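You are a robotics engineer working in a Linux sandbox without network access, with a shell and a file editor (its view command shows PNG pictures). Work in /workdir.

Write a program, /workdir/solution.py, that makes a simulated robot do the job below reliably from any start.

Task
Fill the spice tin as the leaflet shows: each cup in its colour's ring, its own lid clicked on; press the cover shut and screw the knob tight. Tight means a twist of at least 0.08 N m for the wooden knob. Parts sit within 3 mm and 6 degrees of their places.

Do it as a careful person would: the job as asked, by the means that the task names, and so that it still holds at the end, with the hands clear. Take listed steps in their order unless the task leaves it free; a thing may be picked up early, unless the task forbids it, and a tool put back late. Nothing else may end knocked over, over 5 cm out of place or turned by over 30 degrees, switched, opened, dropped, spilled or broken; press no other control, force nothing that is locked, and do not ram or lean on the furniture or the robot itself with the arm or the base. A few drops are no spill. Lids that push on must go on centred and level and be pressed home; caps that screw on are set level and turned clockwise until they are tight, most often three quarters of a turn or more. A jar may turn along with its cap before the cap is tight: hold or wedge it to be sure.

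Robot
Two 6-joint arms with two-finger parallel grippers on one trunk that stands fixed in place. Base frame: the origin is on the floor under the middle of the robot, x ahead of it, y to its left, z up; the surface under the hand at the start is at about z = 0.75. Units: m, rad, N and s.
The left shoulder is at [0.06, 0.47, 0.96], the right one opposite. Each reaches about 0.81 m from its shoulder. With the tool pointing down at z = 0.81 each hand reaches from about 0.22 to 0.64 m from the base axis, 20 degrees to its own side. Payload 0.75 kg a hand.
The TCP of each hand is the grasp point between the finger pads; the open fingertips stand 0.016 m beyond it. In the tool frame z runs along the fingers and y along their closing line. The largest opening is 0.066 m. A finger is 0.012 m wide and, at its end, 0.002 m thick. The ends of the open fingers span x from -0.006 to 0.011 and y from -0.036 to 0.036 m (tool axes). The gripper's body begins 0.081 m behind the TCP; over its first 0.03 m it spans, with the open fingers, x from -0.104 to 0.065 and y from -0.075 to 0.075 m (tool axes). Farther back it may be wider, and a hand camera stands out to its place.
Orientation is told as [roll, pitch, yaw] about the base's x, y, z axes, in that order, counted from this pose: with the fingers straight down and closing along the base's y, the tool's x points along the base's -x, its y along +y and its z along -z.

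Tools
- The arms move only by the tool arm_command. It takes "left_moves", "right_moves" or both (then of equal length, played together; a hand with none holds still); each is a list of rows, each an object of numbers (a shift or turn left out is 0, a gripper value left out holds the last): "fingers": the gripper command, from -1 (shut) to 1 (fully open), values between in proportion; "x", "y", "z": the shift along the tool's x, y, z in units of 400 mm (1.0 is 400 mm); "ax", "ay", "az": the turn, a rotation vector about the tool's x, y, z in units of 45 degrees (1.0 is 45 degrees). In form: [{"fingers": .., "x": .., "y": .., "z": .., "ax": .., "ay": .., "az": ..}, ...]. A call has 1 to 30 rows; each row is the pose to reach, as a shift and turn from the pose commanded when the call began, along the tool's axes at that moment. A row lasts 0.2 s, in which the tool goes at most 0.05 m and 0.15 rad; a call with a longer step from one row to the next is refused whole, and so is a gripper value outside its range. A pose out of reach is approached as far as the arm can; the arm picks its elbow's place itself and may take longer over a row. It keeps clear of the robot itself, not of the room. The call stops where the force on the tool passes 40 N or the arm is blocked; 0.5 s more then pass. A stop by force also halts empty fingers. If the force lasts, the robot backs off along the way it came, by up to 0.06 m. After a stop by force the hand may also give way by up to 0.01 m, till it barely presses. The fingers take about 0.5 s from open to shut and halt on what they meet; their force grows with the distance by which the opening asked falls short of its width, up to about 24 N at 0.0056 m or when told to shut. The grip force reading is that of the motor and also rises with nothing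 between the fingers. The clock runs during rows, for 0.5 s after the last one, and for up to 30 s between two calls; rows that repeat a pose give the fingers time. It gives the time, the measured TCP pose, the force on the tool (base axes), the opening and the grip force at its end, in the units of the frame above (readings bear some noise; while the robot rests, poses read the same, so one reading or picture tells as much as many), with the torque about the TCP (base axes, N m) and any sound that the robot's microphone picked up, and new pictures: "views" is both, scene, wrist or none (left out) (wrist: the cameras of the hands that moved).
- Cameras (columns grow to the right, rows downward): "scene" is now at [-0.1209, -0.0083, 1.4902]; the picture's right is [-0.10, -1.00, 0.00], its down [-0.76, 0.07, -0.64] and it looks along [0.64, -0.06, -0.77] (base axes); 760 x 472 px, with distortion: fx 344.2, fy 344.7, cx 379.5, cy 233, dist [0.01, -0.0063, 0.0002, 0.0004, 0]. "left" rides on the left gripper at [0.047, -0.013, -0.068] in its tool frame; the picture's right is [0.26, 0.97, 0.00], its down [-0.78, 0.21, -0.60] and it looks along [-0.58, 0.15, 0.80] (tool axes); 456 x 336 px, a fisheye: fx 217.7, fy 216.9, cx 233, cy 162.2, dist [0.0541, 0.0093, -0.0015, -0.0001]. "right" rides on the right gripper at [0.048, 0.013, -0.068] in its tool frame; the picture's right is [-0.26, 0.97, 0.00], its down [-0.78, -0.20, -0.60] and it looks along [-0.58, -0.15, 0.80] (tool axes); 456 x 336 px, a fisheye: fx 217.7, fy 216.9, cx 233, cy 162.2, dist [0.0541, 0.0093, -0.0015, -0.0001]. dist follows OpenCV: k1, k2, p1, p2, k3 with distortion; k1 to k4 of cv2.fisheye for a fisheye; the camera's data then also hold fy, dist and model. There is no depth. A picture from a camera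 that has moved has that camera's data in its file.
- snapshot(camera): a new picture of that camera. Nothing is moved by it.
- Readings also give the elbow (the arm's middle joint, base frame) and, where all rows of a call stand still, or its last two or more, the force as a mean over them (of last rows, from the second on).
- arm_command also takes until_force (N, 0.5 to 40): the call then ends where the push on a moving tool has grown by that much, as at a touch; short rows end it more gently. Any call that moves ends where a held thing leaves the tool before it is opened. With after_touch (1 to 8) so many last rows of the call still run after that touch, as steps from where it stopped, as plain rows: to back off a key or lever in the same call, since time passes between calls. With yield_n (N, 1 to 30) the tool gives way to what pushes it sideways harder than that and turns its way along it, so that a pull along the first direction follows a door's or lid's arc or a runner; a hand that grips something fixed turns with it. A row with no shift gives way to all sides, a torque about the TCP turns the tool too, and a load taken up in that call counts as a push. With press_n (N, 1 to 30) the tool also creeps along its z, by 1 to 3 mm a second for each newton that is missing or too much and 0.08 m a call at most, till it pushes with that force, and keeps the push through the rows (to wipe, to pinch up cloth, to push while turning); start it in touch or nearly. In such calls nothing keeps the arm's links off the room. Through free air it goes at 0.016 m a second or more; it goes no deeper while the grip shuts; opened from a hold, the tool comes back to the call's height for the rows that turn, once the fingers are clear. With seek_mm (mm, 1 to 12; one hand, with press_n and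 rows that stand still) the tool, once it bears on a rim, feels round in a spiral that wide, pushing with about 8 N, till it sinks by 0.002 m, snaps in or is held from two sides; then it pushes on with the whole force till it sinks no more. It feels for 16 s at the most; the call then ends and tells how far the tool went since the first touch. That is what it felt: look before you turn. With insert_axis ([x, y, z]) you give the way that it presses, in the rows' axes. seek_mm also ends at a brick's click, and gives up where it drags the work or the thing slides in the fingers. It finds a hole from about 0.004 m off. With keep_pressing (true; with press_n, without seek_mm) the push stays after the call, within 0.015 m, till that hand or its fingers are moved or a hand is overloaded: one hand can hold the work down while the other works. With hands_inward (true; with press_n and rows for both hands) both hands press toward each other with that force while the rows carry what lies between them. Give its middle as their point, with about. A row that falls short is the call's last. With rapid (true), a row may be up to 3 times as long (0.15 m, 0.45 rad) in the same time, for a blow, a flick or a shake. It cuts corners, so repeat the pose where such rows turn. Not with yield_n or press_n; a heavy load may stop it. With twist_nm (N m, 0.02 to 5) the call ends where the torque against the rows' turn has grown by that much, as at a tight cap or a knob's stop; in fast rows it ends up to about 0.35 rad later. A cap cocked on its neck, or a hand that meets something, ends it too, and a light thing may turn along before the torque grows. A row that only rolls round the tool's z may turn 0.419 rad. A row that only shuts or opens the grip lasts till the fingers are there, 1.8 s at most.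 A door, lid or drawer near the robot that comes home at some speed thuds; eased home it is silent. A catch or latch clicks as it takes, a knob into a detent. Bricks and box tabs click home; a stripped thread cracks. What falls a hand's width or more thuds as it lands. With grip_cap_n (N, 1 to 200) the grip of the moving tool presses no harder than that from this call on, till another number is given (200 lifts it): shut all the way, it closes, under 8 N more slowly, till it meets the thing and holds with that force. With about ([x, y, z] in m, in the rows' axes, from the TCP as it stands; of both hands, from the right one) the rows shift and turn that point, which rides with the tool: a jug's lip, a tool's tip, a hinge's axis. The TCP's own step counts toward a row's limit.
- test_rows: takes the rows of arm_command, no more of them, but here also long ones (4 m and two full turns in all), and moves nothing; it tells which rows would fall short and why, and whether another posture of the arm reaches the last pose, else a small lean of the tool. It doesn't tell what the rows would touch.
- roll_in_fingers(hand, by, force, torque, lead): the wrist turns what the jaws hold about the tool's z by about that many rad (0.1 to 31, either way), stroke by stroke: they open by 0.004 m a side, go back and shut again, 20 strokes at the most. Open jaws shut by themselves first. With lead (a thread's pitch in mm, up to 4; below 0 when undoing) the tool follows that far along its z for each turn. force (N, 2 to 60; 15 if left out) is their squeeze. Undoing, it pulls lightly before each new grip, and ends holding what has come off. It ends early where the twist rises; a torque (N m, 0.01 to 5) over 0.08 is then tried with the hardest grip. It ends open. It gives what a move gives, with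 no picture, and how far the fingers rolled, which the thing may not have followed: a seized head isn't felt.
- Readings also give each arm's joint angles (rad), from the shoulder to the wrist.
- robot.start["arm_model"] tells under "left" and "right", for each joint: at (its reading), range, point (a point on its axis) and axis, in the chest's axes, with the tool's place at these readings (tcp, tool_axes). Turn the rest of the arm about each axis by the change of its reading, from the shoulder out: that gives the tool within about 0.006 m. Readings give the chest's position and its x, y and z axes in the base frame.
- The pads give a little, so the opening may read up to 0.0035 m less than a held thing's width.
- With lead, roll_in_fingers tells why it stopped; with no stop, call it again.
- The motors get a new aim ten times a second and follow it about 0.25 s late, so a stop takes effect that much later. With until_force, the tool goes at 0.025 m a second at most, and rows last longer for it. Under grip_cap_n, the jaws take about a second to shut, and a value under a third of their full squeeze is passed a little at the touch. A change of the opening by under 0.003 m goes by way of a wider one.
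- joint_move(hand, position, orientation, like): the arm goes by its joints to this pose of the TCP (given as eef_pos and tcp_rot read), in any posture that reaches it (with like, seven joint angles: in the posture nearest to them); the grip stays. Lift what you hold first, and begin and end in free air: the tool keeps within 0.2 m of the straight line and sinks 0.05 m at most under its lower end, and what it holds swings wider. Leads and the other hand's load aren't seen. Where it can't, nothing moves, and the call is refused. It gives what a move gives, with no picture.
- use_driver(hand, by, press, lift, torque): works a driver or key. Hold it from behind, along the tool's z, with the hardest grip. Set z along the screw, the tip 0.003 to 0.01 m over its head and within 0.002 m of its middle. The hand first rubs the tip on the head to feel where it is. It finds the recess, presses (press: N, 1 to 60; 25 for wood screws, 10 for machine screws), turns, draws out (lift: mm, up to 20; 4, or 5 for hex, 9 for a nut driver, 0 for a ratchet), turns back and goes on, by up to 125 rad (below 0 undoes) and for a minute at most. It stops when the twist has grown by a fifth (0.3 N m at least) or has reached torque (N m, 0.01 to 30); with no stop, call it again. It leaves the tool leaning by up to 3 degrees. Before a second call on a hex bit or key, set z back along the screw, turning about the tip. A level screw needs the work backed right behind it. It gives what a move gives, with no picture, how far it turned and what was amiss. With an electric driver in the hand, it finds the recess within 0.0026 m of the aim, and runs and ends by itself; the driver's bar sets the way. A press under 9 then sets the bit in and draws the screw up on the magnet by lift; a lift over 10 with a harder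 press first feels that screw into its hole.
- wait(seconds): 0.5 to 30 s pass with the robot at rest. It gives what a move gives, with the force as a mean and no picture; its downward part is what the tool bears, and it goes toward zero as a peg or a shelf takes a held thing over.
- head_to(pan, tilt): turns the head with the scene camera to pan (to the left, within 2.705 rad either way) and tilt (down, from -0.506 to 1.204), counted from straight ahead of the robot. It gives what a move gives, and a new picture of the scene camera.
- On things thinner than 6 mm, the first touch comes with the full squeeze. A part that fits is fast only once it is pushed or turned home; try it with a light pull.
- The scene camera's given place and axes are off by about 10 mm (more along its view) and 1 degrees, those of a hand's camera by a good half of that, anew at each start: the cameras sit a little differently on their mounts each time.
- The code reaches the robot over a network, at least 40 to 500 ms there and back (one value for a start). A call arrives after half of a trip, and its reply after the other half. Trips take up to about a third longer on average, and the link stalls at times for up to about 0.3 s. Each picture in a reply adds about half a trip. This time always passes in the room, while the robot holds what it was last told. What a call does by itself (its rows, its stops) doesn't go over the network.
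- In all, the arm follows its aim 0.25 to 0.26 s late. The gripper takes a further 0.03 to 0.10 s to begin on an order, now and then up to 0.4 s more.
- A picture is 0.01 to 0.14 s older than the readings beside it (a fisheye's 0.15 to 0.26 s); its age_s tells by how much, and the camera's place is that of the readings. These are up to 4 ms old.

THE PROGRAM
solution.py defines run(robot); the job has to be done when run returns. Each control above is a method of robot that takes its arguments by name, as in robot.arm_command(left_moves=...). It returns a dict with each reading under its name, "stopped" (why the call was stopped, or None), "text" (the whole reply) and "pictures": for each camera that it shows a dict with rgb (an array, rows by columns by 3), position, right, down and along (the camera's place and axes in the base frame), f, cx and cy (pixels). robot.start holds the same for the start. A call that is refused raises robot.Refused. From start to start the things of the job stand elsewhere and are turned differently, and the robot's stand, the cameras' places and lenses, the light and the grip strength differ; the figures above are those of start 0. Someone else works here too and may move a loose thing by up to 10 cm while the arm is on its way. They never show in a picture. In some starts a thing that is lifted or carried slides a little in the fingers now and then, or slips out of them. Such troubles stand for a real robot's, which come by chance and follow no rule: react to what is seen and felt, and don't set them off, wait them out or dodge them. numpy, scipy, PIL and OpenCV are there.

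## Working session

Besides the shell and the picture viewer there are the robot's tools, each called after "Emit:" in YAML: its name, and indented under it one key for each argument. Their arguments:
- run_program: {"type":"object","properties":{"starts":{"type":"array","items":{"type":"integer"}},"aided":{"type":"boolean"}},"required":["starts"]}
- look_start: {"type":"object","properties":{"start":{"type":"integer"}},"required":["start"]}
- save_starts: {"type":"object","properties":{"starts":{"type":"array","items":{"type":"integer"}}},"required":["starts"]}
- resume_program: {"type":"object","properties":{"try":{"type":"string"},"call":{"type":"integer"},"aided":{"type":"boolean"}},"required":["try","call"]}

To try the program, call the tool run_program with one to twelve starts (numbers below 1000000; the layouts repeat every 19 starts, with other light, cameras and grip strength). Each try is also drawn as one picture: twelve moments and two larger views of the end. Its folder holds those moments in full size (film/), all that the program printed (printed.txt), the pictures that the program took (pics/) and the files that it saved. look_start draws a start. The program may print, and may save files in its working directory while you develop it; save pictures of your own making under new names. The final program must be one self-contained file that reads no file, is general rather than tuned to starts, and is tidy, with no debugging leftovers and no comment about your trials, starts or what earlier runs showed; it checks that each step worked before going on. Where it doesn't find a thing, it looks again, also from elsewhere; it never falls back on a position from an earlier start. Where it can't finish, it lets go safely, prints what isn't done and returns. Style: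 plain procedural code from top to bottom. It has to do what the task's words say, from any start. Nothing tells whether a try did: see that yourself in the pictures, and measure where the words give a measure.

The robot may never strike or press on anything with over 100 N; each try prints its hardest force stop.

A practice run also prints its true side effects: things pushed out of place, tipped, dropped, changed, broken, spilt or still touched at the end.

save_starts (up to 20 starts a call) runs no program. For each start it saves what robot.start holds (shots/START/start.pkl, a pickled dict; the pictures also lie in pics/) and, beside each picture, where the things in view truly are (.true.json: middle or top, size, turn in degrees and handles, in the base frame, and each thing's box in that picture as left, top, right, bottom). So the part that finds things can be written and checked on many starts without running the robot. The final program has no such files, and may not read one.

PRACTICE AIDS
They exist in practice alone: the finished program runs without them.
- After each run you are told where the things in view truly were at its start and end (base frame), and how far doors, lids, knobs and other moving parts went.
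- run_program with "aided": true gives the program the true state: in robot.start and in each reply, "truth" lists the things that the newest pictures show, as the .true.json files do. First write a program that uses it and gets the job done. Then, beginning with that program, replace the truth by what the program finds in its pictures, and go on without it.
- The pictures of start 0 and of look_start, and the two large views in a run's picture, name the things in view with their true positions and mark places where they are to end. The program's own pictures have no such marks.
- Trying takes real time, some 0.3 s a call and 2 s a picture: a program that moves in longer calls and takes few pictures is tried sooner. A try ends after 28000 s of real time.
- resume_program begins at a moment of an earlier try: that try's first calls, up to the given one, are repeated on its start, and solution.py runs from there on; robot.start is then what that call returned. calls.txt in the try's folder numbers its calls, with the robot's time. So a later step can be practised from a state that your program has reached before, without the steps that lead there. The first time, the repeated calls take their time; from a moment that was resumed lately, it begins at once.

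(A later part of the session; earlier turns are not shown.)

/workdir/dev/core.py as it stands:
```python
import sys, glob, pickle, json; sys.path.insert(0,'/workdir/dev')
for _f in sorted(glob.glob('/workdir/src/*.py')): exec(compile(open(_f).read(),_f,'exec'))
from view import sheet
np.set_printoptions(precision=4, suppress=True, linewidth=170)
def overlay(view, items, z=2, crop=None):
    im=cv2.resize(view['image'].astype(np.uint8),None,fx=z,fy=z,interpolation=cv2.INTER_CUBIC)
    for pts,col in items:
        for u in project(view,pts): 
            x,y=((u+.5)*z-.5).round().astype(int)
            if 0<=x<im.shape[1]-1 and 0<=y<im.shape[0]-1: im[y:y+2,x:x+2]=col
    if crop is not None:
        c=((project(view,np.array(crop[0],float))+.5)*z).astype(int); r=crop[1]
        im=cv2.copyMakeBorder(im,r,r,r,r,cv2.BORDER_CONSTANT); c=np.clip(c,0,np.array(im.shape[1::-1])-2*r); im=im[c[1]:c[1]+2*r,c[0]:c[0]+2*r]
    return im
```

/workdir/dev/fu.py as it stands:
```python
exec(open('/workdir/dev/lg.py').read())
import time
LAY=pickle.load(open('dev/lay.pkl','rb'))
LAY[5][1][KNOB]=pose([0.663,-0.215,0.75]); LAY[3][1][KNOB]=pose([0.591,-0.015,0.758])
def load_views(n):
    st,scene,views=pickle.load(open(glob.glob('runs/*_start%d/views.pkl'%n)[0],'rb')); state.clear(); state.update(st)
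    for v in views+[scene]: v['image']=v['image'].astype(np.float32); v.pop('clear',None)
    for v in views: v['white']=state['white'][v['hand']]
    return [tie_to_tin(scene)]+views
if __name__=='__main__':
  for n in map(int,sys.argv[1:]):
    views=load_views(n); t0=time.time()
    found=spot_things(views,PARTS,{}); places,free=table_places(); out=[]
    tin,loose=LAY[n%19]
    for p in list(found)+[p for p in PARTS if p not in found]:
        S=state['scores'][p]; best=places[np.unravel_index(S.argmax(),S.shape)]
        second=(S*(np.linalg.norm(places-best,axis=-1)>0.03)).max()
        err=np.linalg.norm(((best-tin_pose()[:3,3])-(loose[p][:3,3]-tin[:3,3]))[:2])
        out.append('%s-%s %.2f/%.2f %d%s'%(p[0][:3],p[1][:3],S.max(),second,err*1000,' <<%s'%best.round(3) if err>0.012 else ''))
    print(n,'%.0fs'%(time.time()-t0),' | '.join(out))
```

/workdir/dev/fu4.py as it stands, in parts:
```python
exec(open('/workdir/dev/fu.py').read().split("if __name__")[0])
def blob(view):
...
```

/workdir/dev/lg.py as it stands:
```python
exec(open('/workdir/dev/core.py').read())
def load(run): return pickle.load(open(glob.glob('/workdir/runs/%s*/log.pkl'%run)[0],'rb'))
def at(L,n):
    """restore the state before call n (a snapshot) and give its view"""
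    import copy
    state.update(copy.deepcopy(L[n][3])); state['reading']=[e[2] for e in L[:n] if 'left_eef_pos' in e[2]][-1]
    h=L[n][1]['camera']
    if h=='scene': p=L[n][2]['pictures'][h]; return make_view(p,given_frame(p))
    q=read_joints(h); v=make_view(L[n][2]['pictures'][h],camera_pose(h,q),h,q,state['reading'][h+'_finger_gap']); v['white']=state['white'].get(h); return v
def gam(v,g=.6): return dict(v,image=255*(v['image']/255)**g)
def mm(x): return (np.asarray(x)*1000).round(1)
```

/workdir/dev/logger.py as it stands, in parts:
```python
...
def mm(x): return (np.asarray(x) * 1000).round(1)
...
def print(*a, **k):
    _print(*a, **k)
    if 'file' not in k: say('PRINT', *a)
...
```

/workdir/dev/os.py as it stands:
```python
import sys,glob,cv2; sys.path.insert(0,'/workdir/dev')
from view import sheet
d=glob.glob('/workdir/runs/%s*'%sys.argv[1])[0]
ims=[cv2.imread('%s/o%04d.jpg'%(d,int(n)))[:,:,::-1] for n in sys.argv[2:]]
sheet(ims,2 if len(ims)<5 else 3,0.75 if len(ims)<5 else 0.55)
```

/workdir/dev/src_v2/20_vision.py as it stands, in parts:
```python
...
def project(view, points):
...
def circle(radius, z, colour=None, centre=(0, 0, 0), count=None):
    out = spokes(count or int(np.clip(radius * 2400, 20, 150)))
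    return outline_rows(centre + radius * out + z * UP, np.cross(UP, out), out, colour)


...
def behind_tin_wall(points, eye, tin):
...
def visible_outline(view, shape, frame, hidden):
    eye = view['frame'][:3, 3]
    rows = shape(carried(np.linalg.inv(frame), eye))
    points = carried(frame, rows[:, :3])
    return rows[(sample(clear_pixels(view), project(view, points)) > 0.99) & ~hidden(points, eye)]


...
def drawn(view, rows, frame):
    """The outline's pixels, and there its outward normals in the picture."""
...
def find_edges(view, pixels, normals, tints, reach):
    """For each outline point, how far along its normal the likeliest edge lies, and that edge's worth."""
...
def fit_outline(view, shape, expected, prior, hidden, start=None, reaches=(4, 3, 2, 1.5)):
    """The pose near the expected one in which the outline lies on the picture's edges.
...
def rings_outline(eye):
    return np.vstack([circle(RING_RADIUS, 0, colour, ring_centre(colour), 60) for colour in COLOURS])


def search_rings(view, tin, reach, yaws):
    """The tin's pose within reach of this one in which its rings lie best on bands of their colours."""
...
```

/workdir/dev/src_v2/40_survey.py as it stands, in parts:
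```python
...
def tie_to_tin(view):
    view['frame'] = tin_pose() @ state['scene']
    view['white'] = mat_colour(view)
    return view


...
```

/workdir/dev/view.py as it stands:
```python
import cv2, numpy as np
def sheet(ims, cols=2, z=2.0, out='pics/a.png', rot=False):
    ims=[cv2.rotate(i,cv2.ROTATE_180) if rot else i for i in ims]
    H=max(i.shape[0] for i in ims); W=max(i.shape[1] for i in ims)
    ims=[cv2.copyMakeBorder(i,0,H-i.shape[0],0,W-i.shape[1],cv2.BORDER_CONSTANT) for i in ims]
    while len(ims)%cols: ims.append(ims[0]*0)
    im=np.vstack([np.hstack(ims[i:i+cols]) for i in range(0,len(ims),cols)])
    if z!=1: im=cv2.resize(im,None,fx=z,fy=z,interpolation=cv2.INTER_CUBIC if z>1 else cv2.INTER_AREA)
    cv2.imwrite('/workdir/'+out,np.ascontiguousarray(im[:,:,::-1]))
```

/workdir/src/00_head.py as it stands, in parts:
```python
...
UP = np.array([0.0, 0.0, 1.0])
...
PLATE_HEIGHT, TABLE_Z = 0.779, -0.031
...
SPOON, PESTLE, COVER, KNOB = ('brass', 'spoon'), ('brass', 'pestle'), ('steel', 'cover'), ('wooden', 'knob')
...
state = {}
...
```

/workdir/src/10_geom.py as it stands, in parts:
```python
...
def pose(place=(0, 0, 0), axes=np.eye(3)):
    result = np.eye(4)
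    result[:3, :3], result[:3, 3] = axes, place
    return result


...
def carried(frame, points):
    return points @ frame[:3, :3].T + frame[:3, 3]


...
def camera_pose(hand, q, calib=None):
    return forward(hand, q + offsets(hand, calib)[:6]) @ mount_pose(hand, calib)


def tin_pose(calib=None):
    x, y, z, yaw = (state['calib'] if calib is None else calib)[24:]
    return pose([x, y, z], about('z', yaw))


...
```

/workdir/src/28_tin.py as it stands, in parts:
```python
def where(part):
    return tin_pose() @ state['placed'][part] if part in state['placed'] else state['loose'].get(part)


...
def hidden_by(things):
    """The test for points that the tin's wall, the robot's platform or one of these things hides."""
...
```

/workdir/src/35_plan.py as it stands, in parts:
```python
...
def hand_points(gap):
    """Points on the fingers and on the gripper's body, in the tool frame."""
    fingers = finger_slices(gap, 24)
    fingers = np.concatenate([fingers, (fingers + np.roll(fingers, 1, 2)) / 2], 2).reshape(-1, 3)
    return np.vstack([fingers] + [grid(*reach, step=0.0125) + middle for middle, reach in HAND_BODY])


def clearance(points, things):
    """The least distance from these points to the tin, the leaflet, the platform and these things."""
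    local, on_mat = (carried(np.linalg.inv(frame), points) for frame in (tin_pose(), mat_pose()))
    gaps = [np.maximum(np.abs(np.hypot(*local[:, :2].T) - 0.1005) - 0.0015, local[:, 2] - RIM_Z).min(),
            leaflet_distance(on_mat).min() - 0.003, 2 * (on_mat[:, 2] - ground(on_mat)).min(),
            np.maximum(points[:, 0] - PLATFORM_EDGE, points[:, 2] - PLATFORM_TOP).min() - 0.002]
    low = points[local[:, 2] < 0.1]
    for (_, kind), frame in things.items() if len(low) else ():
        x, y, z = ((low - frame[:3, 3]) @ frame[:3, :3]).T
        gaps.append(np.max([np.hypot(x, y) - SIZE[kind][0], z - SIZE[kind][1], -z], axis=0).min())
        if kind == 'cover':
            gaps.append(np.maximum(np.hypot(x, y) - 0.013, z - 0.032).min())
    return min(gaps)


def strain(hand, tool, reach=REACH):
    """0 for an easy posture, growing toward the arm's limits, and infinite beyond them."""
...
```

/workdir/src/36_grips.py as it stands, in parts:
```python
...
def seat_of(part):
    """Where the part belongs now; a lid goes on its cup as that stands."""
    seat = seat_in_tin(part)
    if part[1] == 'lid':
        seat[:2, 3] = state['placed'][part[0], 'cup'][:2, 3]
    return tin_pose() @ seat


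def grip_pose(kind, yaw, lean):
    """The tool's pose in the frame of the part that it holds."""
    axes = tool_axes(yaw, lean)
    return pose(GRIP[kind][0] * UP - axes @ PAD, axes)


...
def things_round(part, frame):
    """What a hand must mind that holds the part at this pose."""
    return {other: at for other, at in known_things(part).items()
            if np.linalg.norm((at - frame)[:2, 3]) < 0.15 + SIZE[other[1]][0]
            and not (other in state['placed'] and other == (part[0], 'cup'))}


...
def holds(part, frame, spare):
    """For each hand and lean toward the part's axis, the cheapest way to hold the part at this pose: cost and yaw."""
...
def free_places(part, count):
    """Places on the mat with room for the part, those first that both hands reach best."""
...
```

View /workdir/pics/a.png

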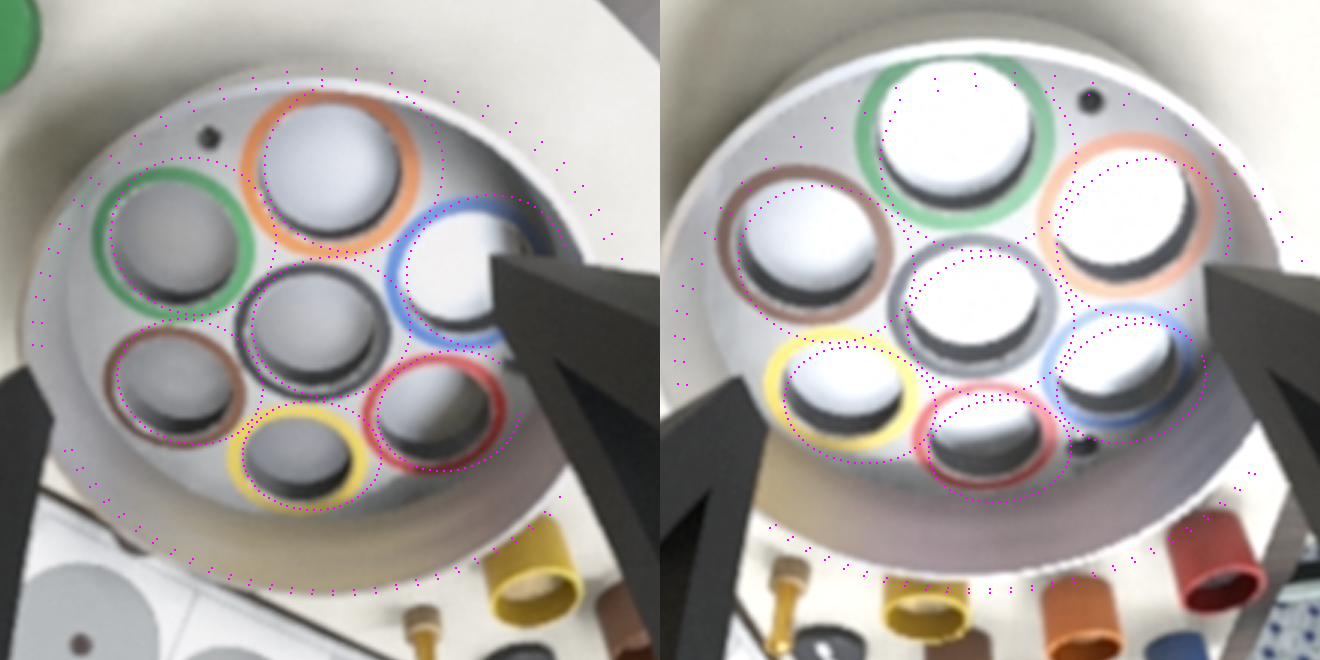

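```bash
cd /workdir && cat > dev/rim.py <<'EOF'
exec(open('/workdir/dev/fu.py').read().split("if __name__")[0].replace("return [tie_to_tin(scene)]+views","state['mat']=np.eye(4); return views"))
R={0.099:[],0.102:[]}
for n in (22,24,31,33,34):
    views=load_views(n)
    for v in views:
        v['frame']=camera_pose(v['hand'],v['q']); hid=hidden_by({})
        seen,_,share,count=fit_outline(v,rings_outline,tin_pose(),np.diag([.001]*3+[.003]*3)**2,hid)
        if share<.85 or count<150 or np.linalg.norm(v['frame'][:3,3]-seen[:3,3])>.3: continue
        for r in R:
            rows=visible_outline(v,lambda eye:circle(r,0.045,count=150),seen,hid)
            if len(rows)<20: continue
            px,nr=drawn(v,rows,seen); d,w=find_edges(v,px,nr,rows[:,9:],1.5)
            J=np.column_stack([((project(v,carried(seen,rows[:,:3]+1e-4*e))-px)*nr).sum(1)/1e-4 for e in (rows[:,6:9],UP)])
            R[r].append(np.column_stack([J,d,w]))
for r in R:
    A=np.vstack(R[r]); A=A[A[:,3]>.3]; x=np.zeros(2)
    for k in range(10):
        w=1/(1+((A[:,2]-A[:,:2]@x)/.4)**2); x=np.linalg.lstsq(A[:,:2]*w[:,None],A[:,2]*w,rcond=None)[0]
    print(r,len(A),mm(x),np.median(np.abs(A[:,2]-A[:,:2]@x)))
EOF
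python dev/rim.py
```

```text
0.099 3920 [-0.7  0.4] 0.28746908466108595
0.102 3989 [-0.5  0.4] 0.21703127034770264
```

```bash
cd /workdir && sed -i 's/^TIN_INNER, TIN_OUTER, RIM_Z, MAT_Z = .*/TIN_INNER, TIN_OUTER, RIM_Z, MAT_Z = 0.0983, 0.1015, 0.0454, -0.021/' src/00_head.py && sed -i 's/np.abs(np.hypot(\*local\[:, :2\].T) - 0.1005) - 0.0015/np.abs(np.hypot(*local[:, :2].T) - 0.1) - 0.0016/' src/35_plan.py && dev/build.sh full
```

```text
1691 solution.py
```

Emit:
run_program:
  starts: [39,40,41,53]
  aided: true

```text
start 39: the program ran to its end; ended at 157 s after 78 calls; force stops 0; side effects: none; picture: runs/028_start39/film.png
truly, at the start (base frame, m): green spice cup middle [0.31, 0.261, 0.779], turned -139.0 degrees; brown spice cup middle [0.435, 0.419, 0.777], turned 111.0 degrees; yellow spice cup middle [0.39, 0.16, 0.779], turned -90.0 degrees; red spice cup middle [0.23, 0.16, 0.779], turned -90.0 degrees; blue spice cup middle [0.39, 0.34, 0.779], turned -90.0 degrees; orange spice cup middle [0.307, 0.189, 0.779], turned -90.0 degrees; black spice cup middle [0.39, 0.25, 0.779], turned -90.0 degrees; brass spice spoon middle [0.47, 0.34, 0.786], turned -90.0 degrees; brass pestle middle [0.47, 0.16, 0.787], turned -90.0 degrees; green cup lid middle [0.23, -0.23, 0.764], turned -90.0 degrees; brown cup lid middle [0.23, 0.25, 0.764], turned -90.0 degrees; yellow cup lid middle [0.23, -0.39, 0.764], turned -90.0 degrees; red cup lid middle [0.23, -0.31, 0.764], turned -90.0 degrees; blue cup lid middle [0.288, 0.39, 0.764], turned 75.0 degrees; orange cup lid middle [0.23, -0.15, 0.764], turned -90.0 degrees; black cup lid middle [0.457, 0.222, 0.764], turned 8.0 degrees
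truly, at the end (base frame, m): green spice cup middle [0.31, 0.261, 0.779], turned -139.0 degrees; brown spice cup middle [0.435, 0.419, 0.777], turned 111.0 degrees; yellow spice cup middle [0.39, 0.16, 0.779], turned -90.0 degrees; red spice cup middle [0.23, 0.16, 0.779], turned -90.0 degrees; blue spice cup middle [0.39, 0.34, 0.779], turned -90.0 degrees; orange spice cup middle [0.307, 0.189, 0.779], turned -90.0 degrees; black spice cup middle [0.39, 0.25, 0.779], turned -90.0 degrees; brass spice spoon middle [0.505, 0.086, 0.761], turned -105.0 degrees; brass pestle middle [0.307, 0.064, 0.791], turned -99.0 degrees; green cup lid middle [0.23, -0.23, 0.764], turned -90.0 degrees; brown cup lid middle [0.23, 0.25, 0.764], turned -90.0 degrees; yellow cup lid middle [0.23, -0.39, 0.764], turned -90.0 degrees; red cup lid middle [0.23, -0.31, 0.764], turned -90.0 degrees; blue cup lid middle [0.288, 0.39, 0.764], turned 75.0 degrees; orange cup lid middle [0.23, -0.15, 0.764], turned -90.0 degrees; black cup lid middle [0.457, 0.222, 0.764], turned 8.0 degrees
brass spoon: it lies badly in the fingers
brass spoon: no hand can reach it
brass spoon: no hand can reach it
brass spoon: no hand can reach it
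brass spoon: no hand can reach it
brass spoon: no hand can reach it
brass spoon: no hand can reach it
brass spoon: no hand can reach it
brass spoon: no hand can reach it
brass spoon: no hand can reach it
Not finished: the brass spoon could not be put in its place. Still to do: brass spoon, black cup, yellow cup, brown cup, red cup, green cup, blue cup, orange cup, black lid, yellow lid, brown lid, red lid, green lid, blue lid, orange lid, steel cover, wooden knob.

start 40: the program ran to its end; ended at 176 s after 78 calls; force stops 0; side effects: none; picture: runs/028_start40/film.png
truly, at the start (base frame, m): green spice cup middle [0.41, 0.1, 0.779], turned -90.0 degrees; brown spice cup middle [0.33, 0.19, 0.779], turned -90.0 degrees; yellow spice cup middle [0.507, 0.274, 0.776], turned -29.0 degrees; red spice cup middle [0.514, 0.011, 0.779], turned 150.0 degrees; blue spice cup middle [0.431, 0.271, 0.777], turned 2.0 degrees; orange spice cup middle [0.327, 0.031, 0.779], turned 170.0 degrees; black spice cup middle [0.49, 0.1, 0.779], turned -90.0 degrees; brass spice spoon middle [0.57, 0.19, 0.786], turned -90.0 degrees; brass pestle middle [0.57, 0.01, 0.787], turned -90.0 degrees; green cup lid middle [0.417, -0.321, 0.764], turned -137.0 degrees; brown cup lid middle [0.596, 0.251, 0.763], turned 25.0 degrees; yellow cup lid middle [0.33, -0.54, 0.764], turned -90.0 degrees; red cup lid middle [0.33, -0.46, 0.764], turned -90.0 degrees; blue cup lid middle [0.507, 0.176, 0.764], turned 6.0 degrees; orange cup lid middle [0.334, -0.333, 0.764], turned -87.0 degrees; black cup lid middle [0.588, 0.14, 0.764], turned 88.0 degrees
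truly, at the end (base frame, m): green spice cup middle [0.41, 0.1, 0.779], turned -90.0 degrees; brown spice cup middle [0.33, 0.19, 0.779], turned -90.0 degrees; yellow spice cup middle [0.507, 0.274, 0.776], turned -29.0 degrees; red spice cup middle [0.514, 0.011, 0.779], turned 150.0 degrees; blue spice cup middle [0.431, 0.271, 0.777], turned 2.0 degrees; orange spice cup middle [0.327, 0.031, 0.779], turned 170.0 degrees; black spice cup middle [0.49, 0.1, 0.779], turned -90.0 degrees; brass spice spoon middle [0.324, 0.091, 0.761], turned -129.0 degrees; brass pestle middle [0.407, -0.087, 0.791], turned -9.0 degrees; green cup lid middle [0.417, -0.321, 0.764], turned -137.0 degrees; brown cup lid middle [0.596, 0.251, 0.763], turned 25.0 degrees; yellow cup lid middle [0.33, -0.54, 0.764], turned -90.0 degrees; red cup lid middle [0.33, -0.46, 0.764], turned -90.0 degrees; blue cup lid middle [0.507, 0.176, 0.764], turned 6.0 degrees; orange cup lid middle [0.334, -0.333, 0.764], turned -87.0 degrees; black cup lid middle [0.588, 0.14, 0.764], turned 88.0 degrees
brass spoon: it is not where it was
brass spoon: it is not to be found
brass spoon: it is not to be found
brass spoon: it is not to be found
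brass spoon: it is not to be found
brass spoon: it is not to be found
brass spoon: it is not to be found
brass spoon: it is not to be found
brass spoon: it is not to be found
Not finished: the brass spoon could not be put in its place. Still to do: brass spoon, black cup, yellow cup, brown cup, red cup, green cup, blue cup, orange cup, black lid, yellow lid, brown lid, red lid, green lid, blue lid, orange lid, steel cover, wooden knob.

start 41: the program ran to its end; ended at 16 s after 9 calls; force stops 0; side effects: none; picture: runs/028_start41/film.png
truly, at the start (base frame, m): green spice cup middle [0.366, 0.422, 0.776], turned -52.0 degrees; brown spice cup middle [0.482, 0.257, 0.779], turned 29.0 degrees; yellow spice cup middle [0.49, 0.16, 0.779], turned -90.0 degrees; red spice cup middle [0.33, 0.16, 0.779], turned -90.0 degrees; blue spice cup middle [0.327, 0.293, 0.779], turned -169.0 degrees; orange spice cup middle [0.403, 0.21, 0.779], turned 165.0 degrees; black spice cup middle [0.531, 0.421, 0.777], turned 4.0 degrees; brass spice spoon middle [0.57, 0.34, 0.786], turned -90.0 degrees; brass pestle middle [0.57, 0.16, 0.787], turned -90.0 degrees; green cup lid middle [0.421, -0.184, 0.764], turned -149.0 degrees; brown cup lid middle [0.612, 0.407, 0.761], turned 100.0 degrees; yellow cup lid middle [0.309, -0.383, 0.764], turned 100.0 degrees; red cup lid middle [0.33, -0.31, 0.764], turned -90.0 degrees; blue cup lid middle [0.41, 0.34, 0.764], turned -90.0 degrees; orange cup lid middle [0.323, -0.185, 0.764], turned -175.0 degrees; black cup lid middle [0.57, 0.25, 0.764], turned -90.0 degrees
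truly, at the end (base frame, m): green spice cup middle [0.366, 0.422, 0.776], turned -52.0 degrees; brown spice cup middle [0.482, 0.257, 0.779], turned 29.0 degrees; yellow spice cup middle [0.49, 0.16, 0.779], turned -90.0 degrees; red spice cup middle [0.33, 0.16, 0.779], turned -90.0 degrees; blue spice cup middle [0.327, 0.293, 0.779], turned -169.0 degrees; orange spice cup middle [0.403, 0.21, 0.779], turned 165.0 degrees; black spice cup middle [0.531, 0.421, 0.777], turned 4.0 degrees; brass spice spoon middle [0.57, 0.34, 0.786], turned -90.0 degrees; brass pestle middle [0.57, 0.16, 0.787], turned -90.0 degrees; green cup lid middle [0.421, -0.184, 0.764], turned -149.0 degrees; brown cup lid middle [0.612, 0.407, 0.761], turned 100.0 degrees; yellow cup lid middle [0.309, -0.383, 0.764], turned 100.0 degrees; red cup lid middle [0.33, -0.31, 0.764], turned -90.0 degrees; blue cup lid middle [0.41, 0.34, 0.764], turned -90.0 degrees; orange cup lid middle [0.323, -0.185, 0.764], turned -175.0 degrees; black cup lid middle [0.57, 0.25, 0.764], turned -90.0 degrees
Not finished: the tin is not to be seen. Still to do: brass pestle, brass spoon, black cup, yellow cup, brown cup, red cup, green cup, blue cup, orange cup, black lid, yellow lid, brown lid, red lid, green lid, blue lid, orange lid, steel cover, wooden knob.

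start 53: the program ran to its end; ended at 204 s after 80 calls; force stops 0; side effects: none; picture: runs/028_start53/film.png
truly, at the start (base frame, m): green spice cup middle [0.46, 0.15, 0.779], turned -90.0 degrees; brown spice cup middle [0.429, 0.322, 0.776], turned -108.0 degrees; yellow spice cup middle [0.542, 0.044, 0.779], turned 3.0 degrees; red spice cup middle [0.38, 0.06, 0.779], turned -90.0 degrees; blue spice cup middle [0.547, 0.218, 0.779], turned -2.0 degrees; orange spice cup middle [0.357, -0.02, 0.779], turned 87.0 degrees; black spice cup middle [0.586, 0.326, 0.776], turned -13.0 degrees; brass spice spoon middle [0.62, 0.24, 0.786], turned -90.0 degrees; brass pestle middle [0.62, 0.06, 0.787], turned -90.0 degrees; green cup lid middle [0.38, -0.33, 0.764], turned -90.0 degrees; brown cup lid middle [0.362, 0.235, 0.764], turned 128.0 degrees; yellow cup lid middle [0.365, -0.51, 0.764], turned -4.0 degrees; red cup lid middle [0.38, -0.41, 0.764], turned -90.0 degrees; blue cup lid middle [0.46, 0.24, 0.764], turned -90.0 degrees; orange cup lid middle [0.38, -0.25, 0.764], turned -90.0 degrees; black cup lid middle [0.565, 0.138, 0.764], turned -61.0 degrees
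truly, at the end (base frame, m): green spice cup middle [0.46, 0.15, 0.779], turned -90.0 degrees; brown spice cup middle [0.429, 0.322, 0.776], turned -108.0 degrees; yellow spice cup middle [0.542, 0.044, 0.779], turned 3.0 degrees; red spice cup middle [0.38, 0.06, 0.779], turned -90.0 degrees; blue spice cup middle [0.547, 0.218, 0.779], turned -2.0 degrees; orange spice cup middle [0.357, -0.02, 0.779], turned 87.0 degrees; black spice cup middle [0.586, 0.326, 0.776], turned -13.0 degrees; brass spice spoon middle [0.62, 0.24, 0.786], turned -90.0 degrees; brass pestle middle [0.457, -0.036, 0.791], turned -49.0 degrees; green cup lid middle [0.38, -0.33, 0.764], turned -90.0 degrees; brown cup lid middle [0.362, 0.235, 0.764], turned 128.0 degrees; yellow cup lid middle [0.365, -0.51, 0.764], turned -4.0 degrees; red cup lid middle [0.38, -0.41, 0.764], turned -90.0 degrees; blue cup lid middle [0.46, 0.24, 0.764], turned -90.0 degrees; orange cup lid middle [0.38, -0.25, 0.764], turned -90.0 degrees; black cup lid middle [0.565, 0.138, 0.764], turned -61.0 degrees
brass spoon: no hand can reach it
brass spoon: no hand can reach it
brass spoon: no hand can reach it
brass spoon: no hand can reach it
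brass spoon: no hand can reach it
brass spoon: no hand can reach it
brass spoon: no hand can reach it
brass spoon: no hand can reach it
brass spoon: no hand can reach it
brass spoon: no hand can reach it
Not finished: the brass spoon could not be put in its place. Still to do: brass spoon, black cup, yellow cup, brown cup, red cup, green cup, blue cup, orange cup, black lid, yellow lid, brown lid, red lid, green lid, blue lid, orange lid, steel cover, wooden knob.
```

```bash
cd /workdir; for n in 39 40; do echo "#### $n"; cut -c1-230 runs/028_start$n/say.txt | grep -v "  tin \|PRINT\|ADVANCE" | sed -n '/MAP/,$p' | head -48; done; grep "MAP" runs/028_start*/say.txt | cut -c1-900
```

```text
#### 39
[32 67]  MAP brass-pestle 0.54 [121. 167.] | brass-spoon 0.50 [118. 347.] | black-cup 0.36 [ 41. 260.] | yellow-cup 0.45 [ 41. 172.] | brown-cup 0.24 [ 94. 432.] | red-cup 0.33 [-119.  173.] | green-cup 0.30 [-39. 268.] | blue-cup
[32 67]  PLAN brass-pestle {'cost': 1.43, 'hand': 'left', 'lean': 0.0, 'take_cost': 0.01, 'take_yaw': -0.92, 'leave_yaw': -1.05, 'stopover': None}
[33 91]    travel left [0.472 0.153 0.871] room 32.5 err [ -4.2  -4.2  -0.7   4.3   4.7 -11.7]
[34 91]   locate brass-pestle True 0.76 31 col 0.65 moved [ 1.5  0.7 -0.9] tilt [-2.5 -2.7] vs truth [ 2.  -4.1 -1. ] 0
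[41 99]   grasped brass-pestle tool [472.6 154.4 818.2] F [7.5, -5.06, -0.53] T [-0.05, 0.06, -0.07] gap 13.0
[43 101]    in hand brass-pestle NEW 0.84/0.42 38 slid [ -3.5   0.3   2.7   2.6 -37.5   0.2] gap 12.8
[43 101]    held seat [164.1  93.3  68.1] tilt [-10.6  23.6]
[44 104]    travel left [0.308 0.06  0.9  ] room 12.0 err [ 2.3 -0.4 -0.1  1.6 -4.4  5. ]
[45 104]    in hand brass-pestle KEPT 0.96/0.73 43 slid [  0.8   0.1  -1.2 -15.7 -24.3  -2.7] gap 12.8
[45 104]    held seat [ 2.8 -0.5 74.3] tilt [-4.8 -1.6]
[47 106]    in hand brass-pestle NEW 0.79/0.27 22 slid [ 0.9  0.9  1.  -3.5 -2.4 -0.5] gap 12.8
[47 106]    held seat [-0.1  1.1 22. ] tilt [-11.6  -1.2]
[51 110]   hover brass-pestle [ 0.9  0.  21.7]
[53 113]   lowered brass-pestle entry [ 0.4  0.5 13.9] snapped False tool [307.6  60.2 827. ] F [0.9, 1.1, 2.6] T [0.06, -0.08, -0.12] gap 13.2
[57 117]  SEATED brass-pestle 0.66 25 seat [0.2 0.1 0. ] tilt [0.8 1. ] snapped False
[57 117]  PLAN brass-spoon {'cost': 1.48, 'hand': 'left', 'lean': 0.4, 'take_cost': 0.34, 'take_yaw': 0.0, 'leave_yaw': 0.0, 'stopover': None}
[58 122]    travel left [0.467 0.338 0.869] room 33.3 err [ 0.4  2.4  0.7 -2.3 -1.1 -1.5]
[59 122]   locate brass-spoon True 0.81 26 col 0.51 moved [3.1 1.1 0.6] tilt [10.9 -2.5] vs truth [ 0.9 -3.7  1.1] 0
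[63 127]   grasped brass-spoon tool [472.1 339.2 819. ] F [1.22, -0.43, 1.85] T [0.05, -0.08, 0.01] gap 3.2
[65 129]    in hand brass-spoon NEW 0.86/0.21 32 slid [  -0.8   -3.4    1.5   33.3 -142.3    4.5] gap 3.2
[65 129]    held seat [-420.7  159.6   72. ] tilt [-138.2   56.6]
[66 134]    travel left [ 0.308 -0.09   0.898] room 12.0 err [ 2.2  0.4  2.4  2.1 -0.9  9.7]
[67 134]    in hand brass-spoon KEPT 0.62/0.59 24 slid [ -0.2  -0.6   0.8   8.2 -14.6   0.3] gap 3.2
[67 134]    held seat [-0.7  2.4 76.4] tilt [ 1.8 -1.1]
[69 139]    travel left [0.474 0.085 0.898] room 23.6 err [-0.2  1.6 -4.8  7.5  2.3 -7.5]
[75 146]   set down tool [477.5  83.4 869.9] F [1.8, -1.2, -3.9] T [-0.05, -0.01, -0.03] gap 17.2
[75 146]  PLAN brass-spoon {'cost': 1.53, 'hand': 'left', 'lean': 0.4, 'take_cost': 0.39, 'take_yaw': 0.0, 'leave_yaw': 0.0, 'stopover': None}
[76 148]    travel left [0.471 0.089 0.869] room 26.9 err [ 0.3 -1.5 -0.1  5.1  7.  -1.1]
[77 148]   locate brass-spoon False 0.47 15 col 0.54 moved [13.4  4.3 -0. ] tilt [1.8 0.4] vs truth [-19.2   5.2  25.5] 90
[77 148]  MAP brass-spoon 0.24 [140. 107.]
[77 148]  PLAN brass-spoon None
[77 148]  PLAN brass-spoon None
[77 148]  PLAN brass-spoon None
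[77 148]  PLAN brass-spoon None
[77 148]  PLAN brass-spoon None
[77 148]  PLAN brass-spoon None
[77 148]  PLAN brass-spoon None
[77 148]  PLAN brass-spoon None
[77 148]  PLAN brass-spoon None
[78 156]    travel left [0.32 0.47 1.  ] room 32.2 err [-1.1 -0.4 -3.2 -2.7  2.7 -3.7]
#### 40
[32 68]  MAP brass-pestle 0.53 [122. 166.] | brass-spoon 0.55 [124. 346.] | black-cup 0.28 [ 47. 259.] | yellow-cup 0.41 [ 70. 435.] | brown-cup 0.32 [-116.  350.] | red-cup 0.39 [ 66. 171.] | green-cup 0.30 [-33. 260.] | blue-cup
[32 68]  PLAN brass-pestle {'cost': 1.33, 'hand': 'right', 'lean': 0.6, 'take_cost': 0.67, 'take_yaw': 0.65, 'leave_yaw': 2.09, 'stopover': None}
[33 95]    travel left [0.32 0.47 1.  ] room 105.8 err [-2.4 -1.5  1.4 -1.1  8.6  1.7]
[34 100]    travel right [ 0.563 -0.006  0.87 ] room 36.0 err [-4.1  1.6  0.   4.1  1.   5.2]
[35 100]   locate brass-pestle True 0.93 43 col 0.73 moved [-1.8  4.7 -0.3] tilt [ 1.3 -0.1] vs truth [-5.3 -8.2 -0.5] 0
[39 106]   grasped brass-pestle tool [561.1  -0.5 820.5] F [-11.53, -10.87, 1.57] T [0.05, -0.06, 0.07] gap 13.0
[41 107]    in hand brass-pestle NEW 0.95/0.54 54 slid [ -2.4  -0.    2.6   1.8 -60.1  -3. ] gap 13.0
[41 107]    held seat [164.6 100.1  70.9] tilt [-47.8 -34.6]
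[42 113]    travel right [ 0.405 -0.099  0.9  ] room 12.0 err [ -0.4  -0.6  -1.2 -11.9   1.1  10.3]
[43 113]    in hand brass-pestle KEPT 0.89/0.89 50 slid [ 0.3 -0.   0.7 -3.8 16.4  6.5] gap 13.0
[43 113]    held seat [ 0.7 -1.5 73.7] tilt [-1.  11.3]
[45 115]    in hand brass-pestle KEPT 0.96/0.88 54 slid [  0.5   0.2  -0.8   0.4 -11.8  -0.6] gap 13.0
[45 115]    held seat [ 1.7  1.2 25.4] tilt [-8.9 -2.8]
[46 117]   hover brass-pestle [ 0.2 -0.1 21.3]
[48 120]   lowered brass-pestle entry [-0.4  0.8 13.8] snapped False tool [402.9 -98.6 825.3] F [-4.2, -1.0, 4.0] T [0.1, -0.21, 0.0] gap 13.0
[52 124]  NOT SEATED brass-pestle 0.41 19 seat [-1.   1.8  0.1] tilt [0.7 3.1] snapped False
[53 128]    travel right [ 0.388 -0.149  0.908] room 35.3 err [ 2.2  1.   1.5  3.9 -1.5  7.9]
[55 128]  SEATED brass-pestle 0.82 33 seat [-0.  -0.3 -0. ] tilt [ 0.7 -0.5] snapped False
[55 128]  PLAN brass-spoon {'cost': 3.47, 'hand': 'left', 'lean': 0.1, 'take_cost': 0.39, 'take_yaw': 0.0, 'leave_yaw': -3.14, 'stopover': array([0.297, 0.102, 0.758])}
[56 133]    travel right [ 0.32 -0.47  1.  ] room 74.7 err [-2.2 -1.2  2.1 -1.2  4.7  0.8]
[57 138]    travel left [0.569 0.176 0.869] room 32.2 err [-0.7  0.1  0.   3.1 -1.4 -2.7]
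[58 138]   locate brass-spoon True 0.62 20 col 0.59 moved [ 1.1 -0.1  0.1] tilt [ 8.2 -1. ] vs truth [  0.  -13.    0.5] 0
[64 145]   grasped brass-spoon tool [570.1 175.2 817. ] F [5.81, -2.12, 1.18] T [0.02, 0.01, 0.06] gap 3.2
[66 147]    in hand brass-spoon NEW 0.84/0.74 31 slid [  0.4  -0.1  -1.4 -33.8 -76.4 -10.9] gap 3.2
[66 147]    held seat [-422.8  162.    70.3] tilt [-70.3  -4.7]
[67 151]    travel left [0.302 0.097 0.894] room 42.4 err [ 1.1  1.2 -5.1 -0.2  6.4  0.1]
[68 151]    in hand brass-spoon KEPT 0.89/0.70 33 slid [-0.8  0.1  2.  12.3 24.6 -3.7] gap 3.2
[68 151]    held seat [-344.8 -106.8   69.3] tilt [-0.3  6.4]
[74 160]   set down tool [299.4  97.4 863. ] F [0.3, -1.4, -4.9] T [-0.04, 0.03, -0.06] gap 17.2
[74 160]  PLAN brass-spoon {'cost': 1.51, 'hand': 'right', 'lean': 0.6, 'take_cost': 0.48, 'take_yaw': -3.14, 'leave_yaw': 0.0, 'stopover': None}
[75 164]    travel left [0.32 0.47 1.  ] room 37.4 err [-2.1  1.2 -2.1 -6.  -2.5  1.6]
[76 170]    travel right [0.298 0.097 0.868] room 35.7 err [ 2.9 -2.4  2.  -0.3 -8.9 -1.3]
[77 170]   locate brass-spoon False 0.12 4 col 0.16 moved [ 20.6 -20.9  -0.3] tilt [-6.2 -3.4] vs truth [ -7.5 -11.5  24.9] 90
[77 170]  MAP brass-spoon 0.12 None
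[78 176]    travel right [ 0.32 -0.47  1.  ] room 54.2 err [ 2.9  3.7 -1.8  8.6 -6.2  9.2]
runs/028_start39/say.txt:[32 67]  MAP brass-pestle 0.54 [121. 167.] | brass-spoon 0.50 [118. 347.] | black-cup 0.36 [ 41. 260.] | yellow-cup 0.45 [ 41. 172.] | brown-cup 0.24 [ 94. 432.] | red-cup 0.33 [-119.  173.] | green-cup 0.30 [-39. 268.] | blue-cup 0.31 [ 42. 348.] | orange-cup 0.40 [-43. 200.] | black-lid 0.49 [109. 232.] | yellow-lid 0.51 [-118. -379.] | brown-lid 0.43 [-119.  261.] | red-lid 0.59 [-121. -299.] | green-lid 0.54 [-121. -219.] | blue-lid 0.53 [-62. 400.] | orange-lid 0.53 [-121. -139.] | steel-cover 0.46 [  74. -332.] | wooden-knob 0.28 [ 159. -149.]
runs/028_start39/say.txt:[77 148]  MAP brass-spoon 0.24 [140. 107.]
runs/028_start40/say.txt:[32 68]  MAP brass-pestle 0.53 [122. 166.] | brass-spoon 0.55 [124. 346.] | black-cup 0.28 [ 47. 259.] | yellow-cup 0.41 [ 70. 435.] | brown-cup 0.32 [-116.  350.] | red-cup 0.39 [ 66. 171.] | green-cup 0.30 [-33. 260.] | blue-cup 0.37 [-10. 436.] | orange-cup 0.37 [-118.  194.] | black-lid 0.49 [144. 298.] | yellow-lid 0.54 [-125. -378.] | brown-lid 0.33 [149. 406.] | red-lid 0.55 [-124. -298.] | green-lid 0.46 [ -34. -160.] | blue-lid 0.52 [ 64. 335.] | orange-lid 0.54 [-118. -170.] | steel-cover 0.46 [  35. -360.] | wooden-knob 0.29 [ 146. -166.]
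runs/028_start40/say.txt:[77 170]  MAP brass-spoon 0.12 None
runs/028_start53/say.txt:[32 78]  MAP brass-pestle 0.57 [121. 167.] | brass-spoon 0.57 [123. 347.] | black-cup 0.27 [ 95. 439.] | yellow-cup 0.44 [ 45. 152.] | brown-cup 0.25 [-65. 440.] | red-cup 0.39 [-119.  173.] | green-cup 0.38 [-38. 260.] | blue-cup 0.36 [ 54. 328.] | orange-cup 0.37 [-143.   93.] | black-lid 0.55 [ 66. 248.] | yellow-lid 0.53 [-135. -403.] | brown-lid 0.48 [-133.  345.] | red-lid 0.56 [-122. -299.] | green-lid 0.57 [-122. -219.] | blue-lid 0.51 [-37. 352.] | orange-lid 0.54 [-121. -139.] | steel-cover 0.43 [ 109. -353.] | wooden-knob 0.21 None
```

```bash
cd /workdir && sed -i "s#glob.glob('/workdir/runs/%s\*'%sys.argv\[1\])\[0\]#glob.glob('/workdir/runs/%s*'%sys.argv[1].replace('_','_start'))[0]#" dev/os.py && python dev/os.py 028_39 43 59 65 67
```

```text
(no output)
```

View /workdir/pics/a.png

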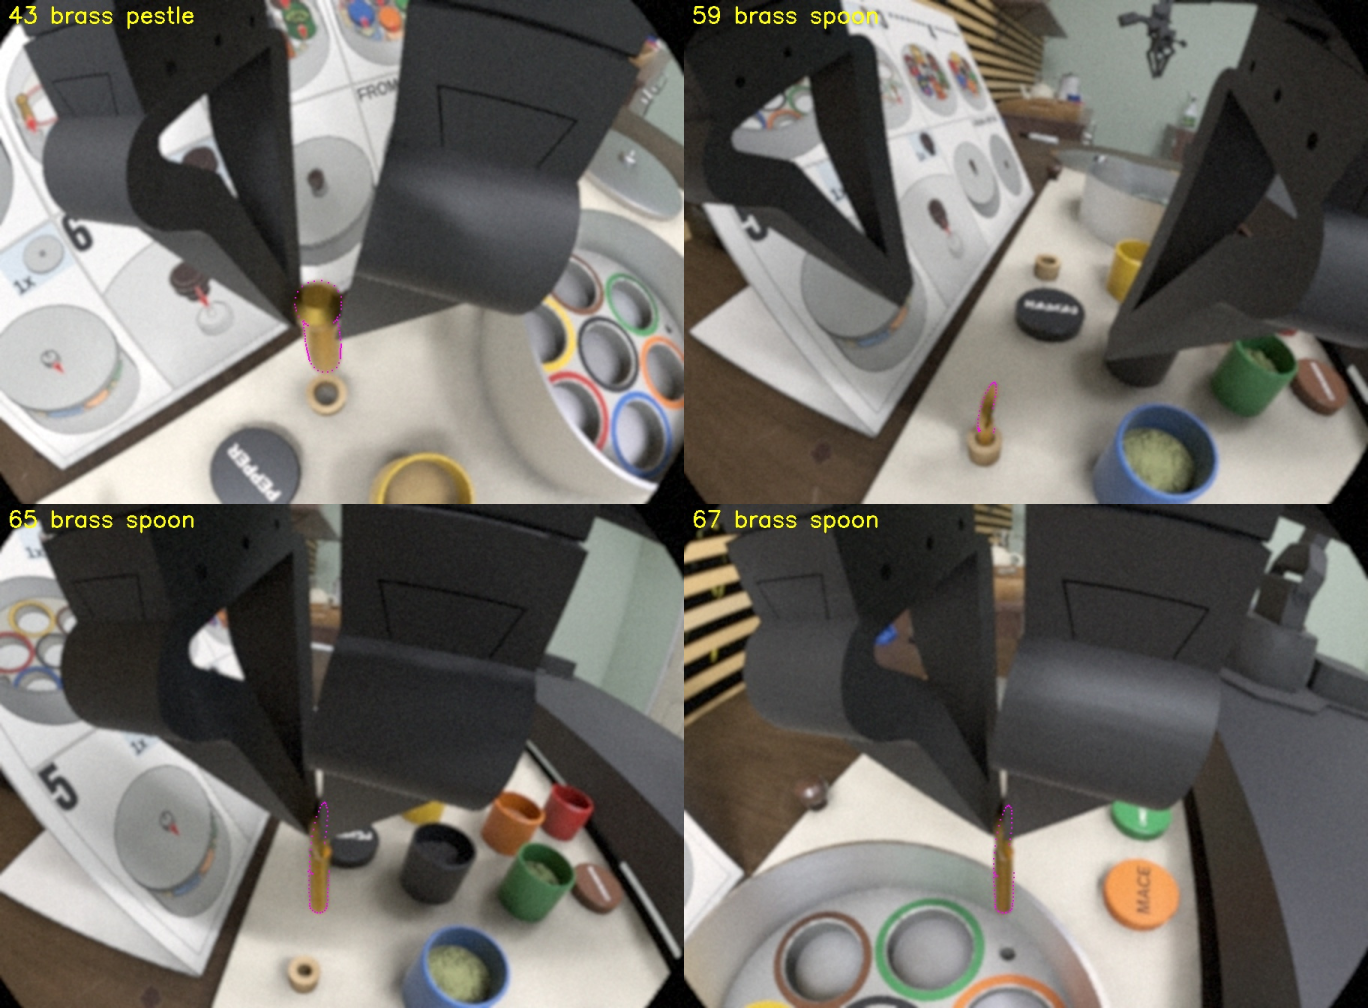

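```bash
cd /workdir && sed -i "s#glob.glob('/workdir/runs/%s\*/log.pkl'%run)#glob.glob('/workdir/runs/%s*/log.pkl'%run.replace('_','_start'))#" dev/lg.py && cat > dev/d1.py <<'EOF'
exec(open('/workdir/dev/lg.py').read())
L=load('028_41'); ims=[]
for n,e in enumerate(L):
    if e[0]=='snapshot':
        view=at(L,n)
        tin = search_rings(view, pose([0.45, 0, PLATE_HEIGHT]), 0.35, np.radians(np.arange(-12, 13, 4)))
        seen, _, share, c = fit_outline(view, rings_outline, tin, np.diag([0.01, 0.01, 0.012, 0.018, 0.018, 0.04]) ** 2, lambda points, eye: behind_tin_wall(points, eye, tin), reaches=(2, 1.5, 1.5, 1))
        print(n,tin[:3,3],share,c); ims.append(overlay(view,[(carried(seen,rings_outline(0)[::2,:3]),(255,0,255))],z=4,crop=([.45,-.01,.78],250)))
sheet(ims[:2],2,1)
L=load('028_53'); state.update(L[-1][3])
def show(name,H): print(name,' '.join('%s%.1f:%.1f'%(k[0][0],k[1],v[0]) for k,v in sorted(H.items()) if v[0]<9))
print(tin_pose()[:3,3],state['calib'][27],where(SPOON)[:3,3]); show('take',holds(SPOON,where(SPOON),.014)); show('seat',holds(SPOON,seat_of(SPOON),.006)); print(free_places(SPOON,8))
EOF
python dev/d1.py
```

```text
3 [ 0.446 -0.01   0.779] 0.0 0
5 [ 0.448 -0.01   0.779] 0.0 0
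7 [ 0.448 -0.008  0.779] 0.0 0
9 [ 0.45  -0.014  0.779] 0.0 0
[ 0.5011 -0.1141  0.7798] -0.007502451388179462 [0.6248 0.2337 0.7596]
take 
seat r-0.8:8.7 r-0.7:4.3 r-0.6:2.2 r-0.5:2.0 r-0.4:1.9 r-0.3:2.6 r-0.2:4.0 r-0.1:5.4 r0.0:6.3 r0.1:4.8 r0.2:3.3 r0.3:1.6 r0.4:1.2 r0.5:1.2 r0.6:1.0 r0.7:1.1 r0.8:8.3 r0.9:8.4
[array([0.4421, 0.0264, 0.7588]), array([ 0.3512, -0.093 ,  0.7588]), array([0.3529, 0.137 , 0.7588]), array([0.4824, 0.0661, 0.7588]), array([ 0.3508, -0.153 ,  0.7588]), array([ 0.6119, -0.0049,  0.7588]), array([ 0.4599, -0.2638,  0.7588]), array([ 0.5097, -0.2942,  0.7588])]
```

View /workdir/pics/a.png

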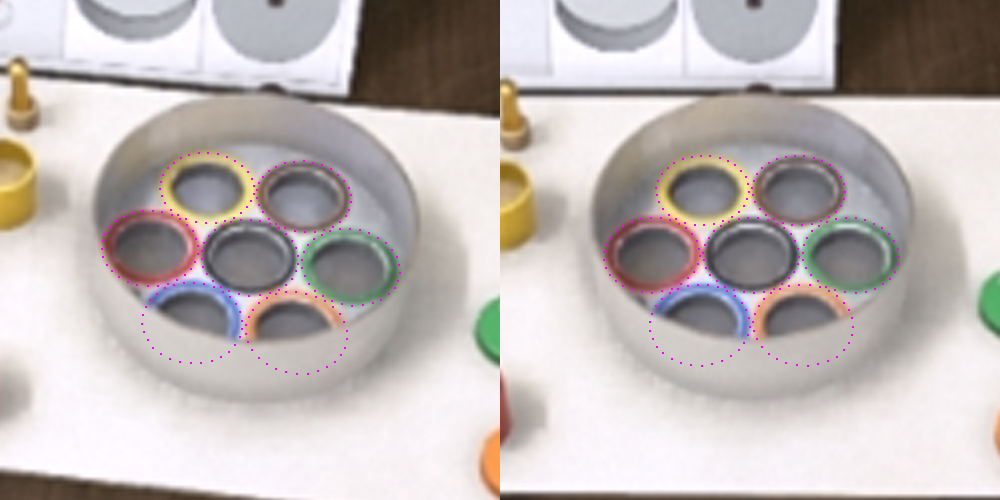

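```bash
cd /workdir && cat > dev/d1.py <<'EOF'
exec(open('/workdir/dev/lg.py').read())
L=load('028_53'); state.update(L[-1][3])
f=where(SPOON); print(f)
for lean in (0.2,0.4,0.6,0.8):
    t=f@grip_pose('spoon',np.pi/2,lean); t2=f@grip_pose('spoon',0,lean); t3=f@grip_pose('spoon',np.pi,lean)
    for tt in (t2,t3):
        pts=carried(tt,hand_points(0.017)); print(lean,tt[:3,0].round(2),strain('left',tt),mm(clearance(pts,{})),[(k,mm(clearance(pts,{k:v}))) for k,v in things_round(SPOON,f).items() if clearance(pts,{k:v})<clearance(pts,{})])
print(pickle.load(open('dev/lay.pkl','rb'))[15][1][SPOON])
EOF
python dev/d1.py
```

```text
[[-0.2266  0.9738  0.0168  0.6248]
 [-0.974  -0.2266 -0.0039  0.2337]
 [ 0.     -0.0172  0.9999  0.7596]
 [ 0.      0.      0.      1.    ]]
0.2 [ 0.22  0.96 -0.2 ] inf 4.6 []
0.2 [-0.23 -0.95 -0.2 ] inf 13.3 []
0.4 [ 0.2   0.9  -0.39] inf 2.8 []
0.4 [-0.22 -0.9  -0.39] inf 17.0 []
0.6 [ 0.18  0.81 -0.56] inf 1.5 []
0.6 [-0.2  -0.8  -0.56] inf 18.9 []
0.8 [ 0.15  0.68 -0.72] inf 4.4 []
0.8 [-0.17 -0.68 -0.72] inf 16.3 []
[[ 0.      1.      0.      0.62  ]
 [-1.      0.      0.      0.24  ]
 [ 0.      0.      1.      0.7575]
 [ 0.      0.      0.      1.    ]]
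```

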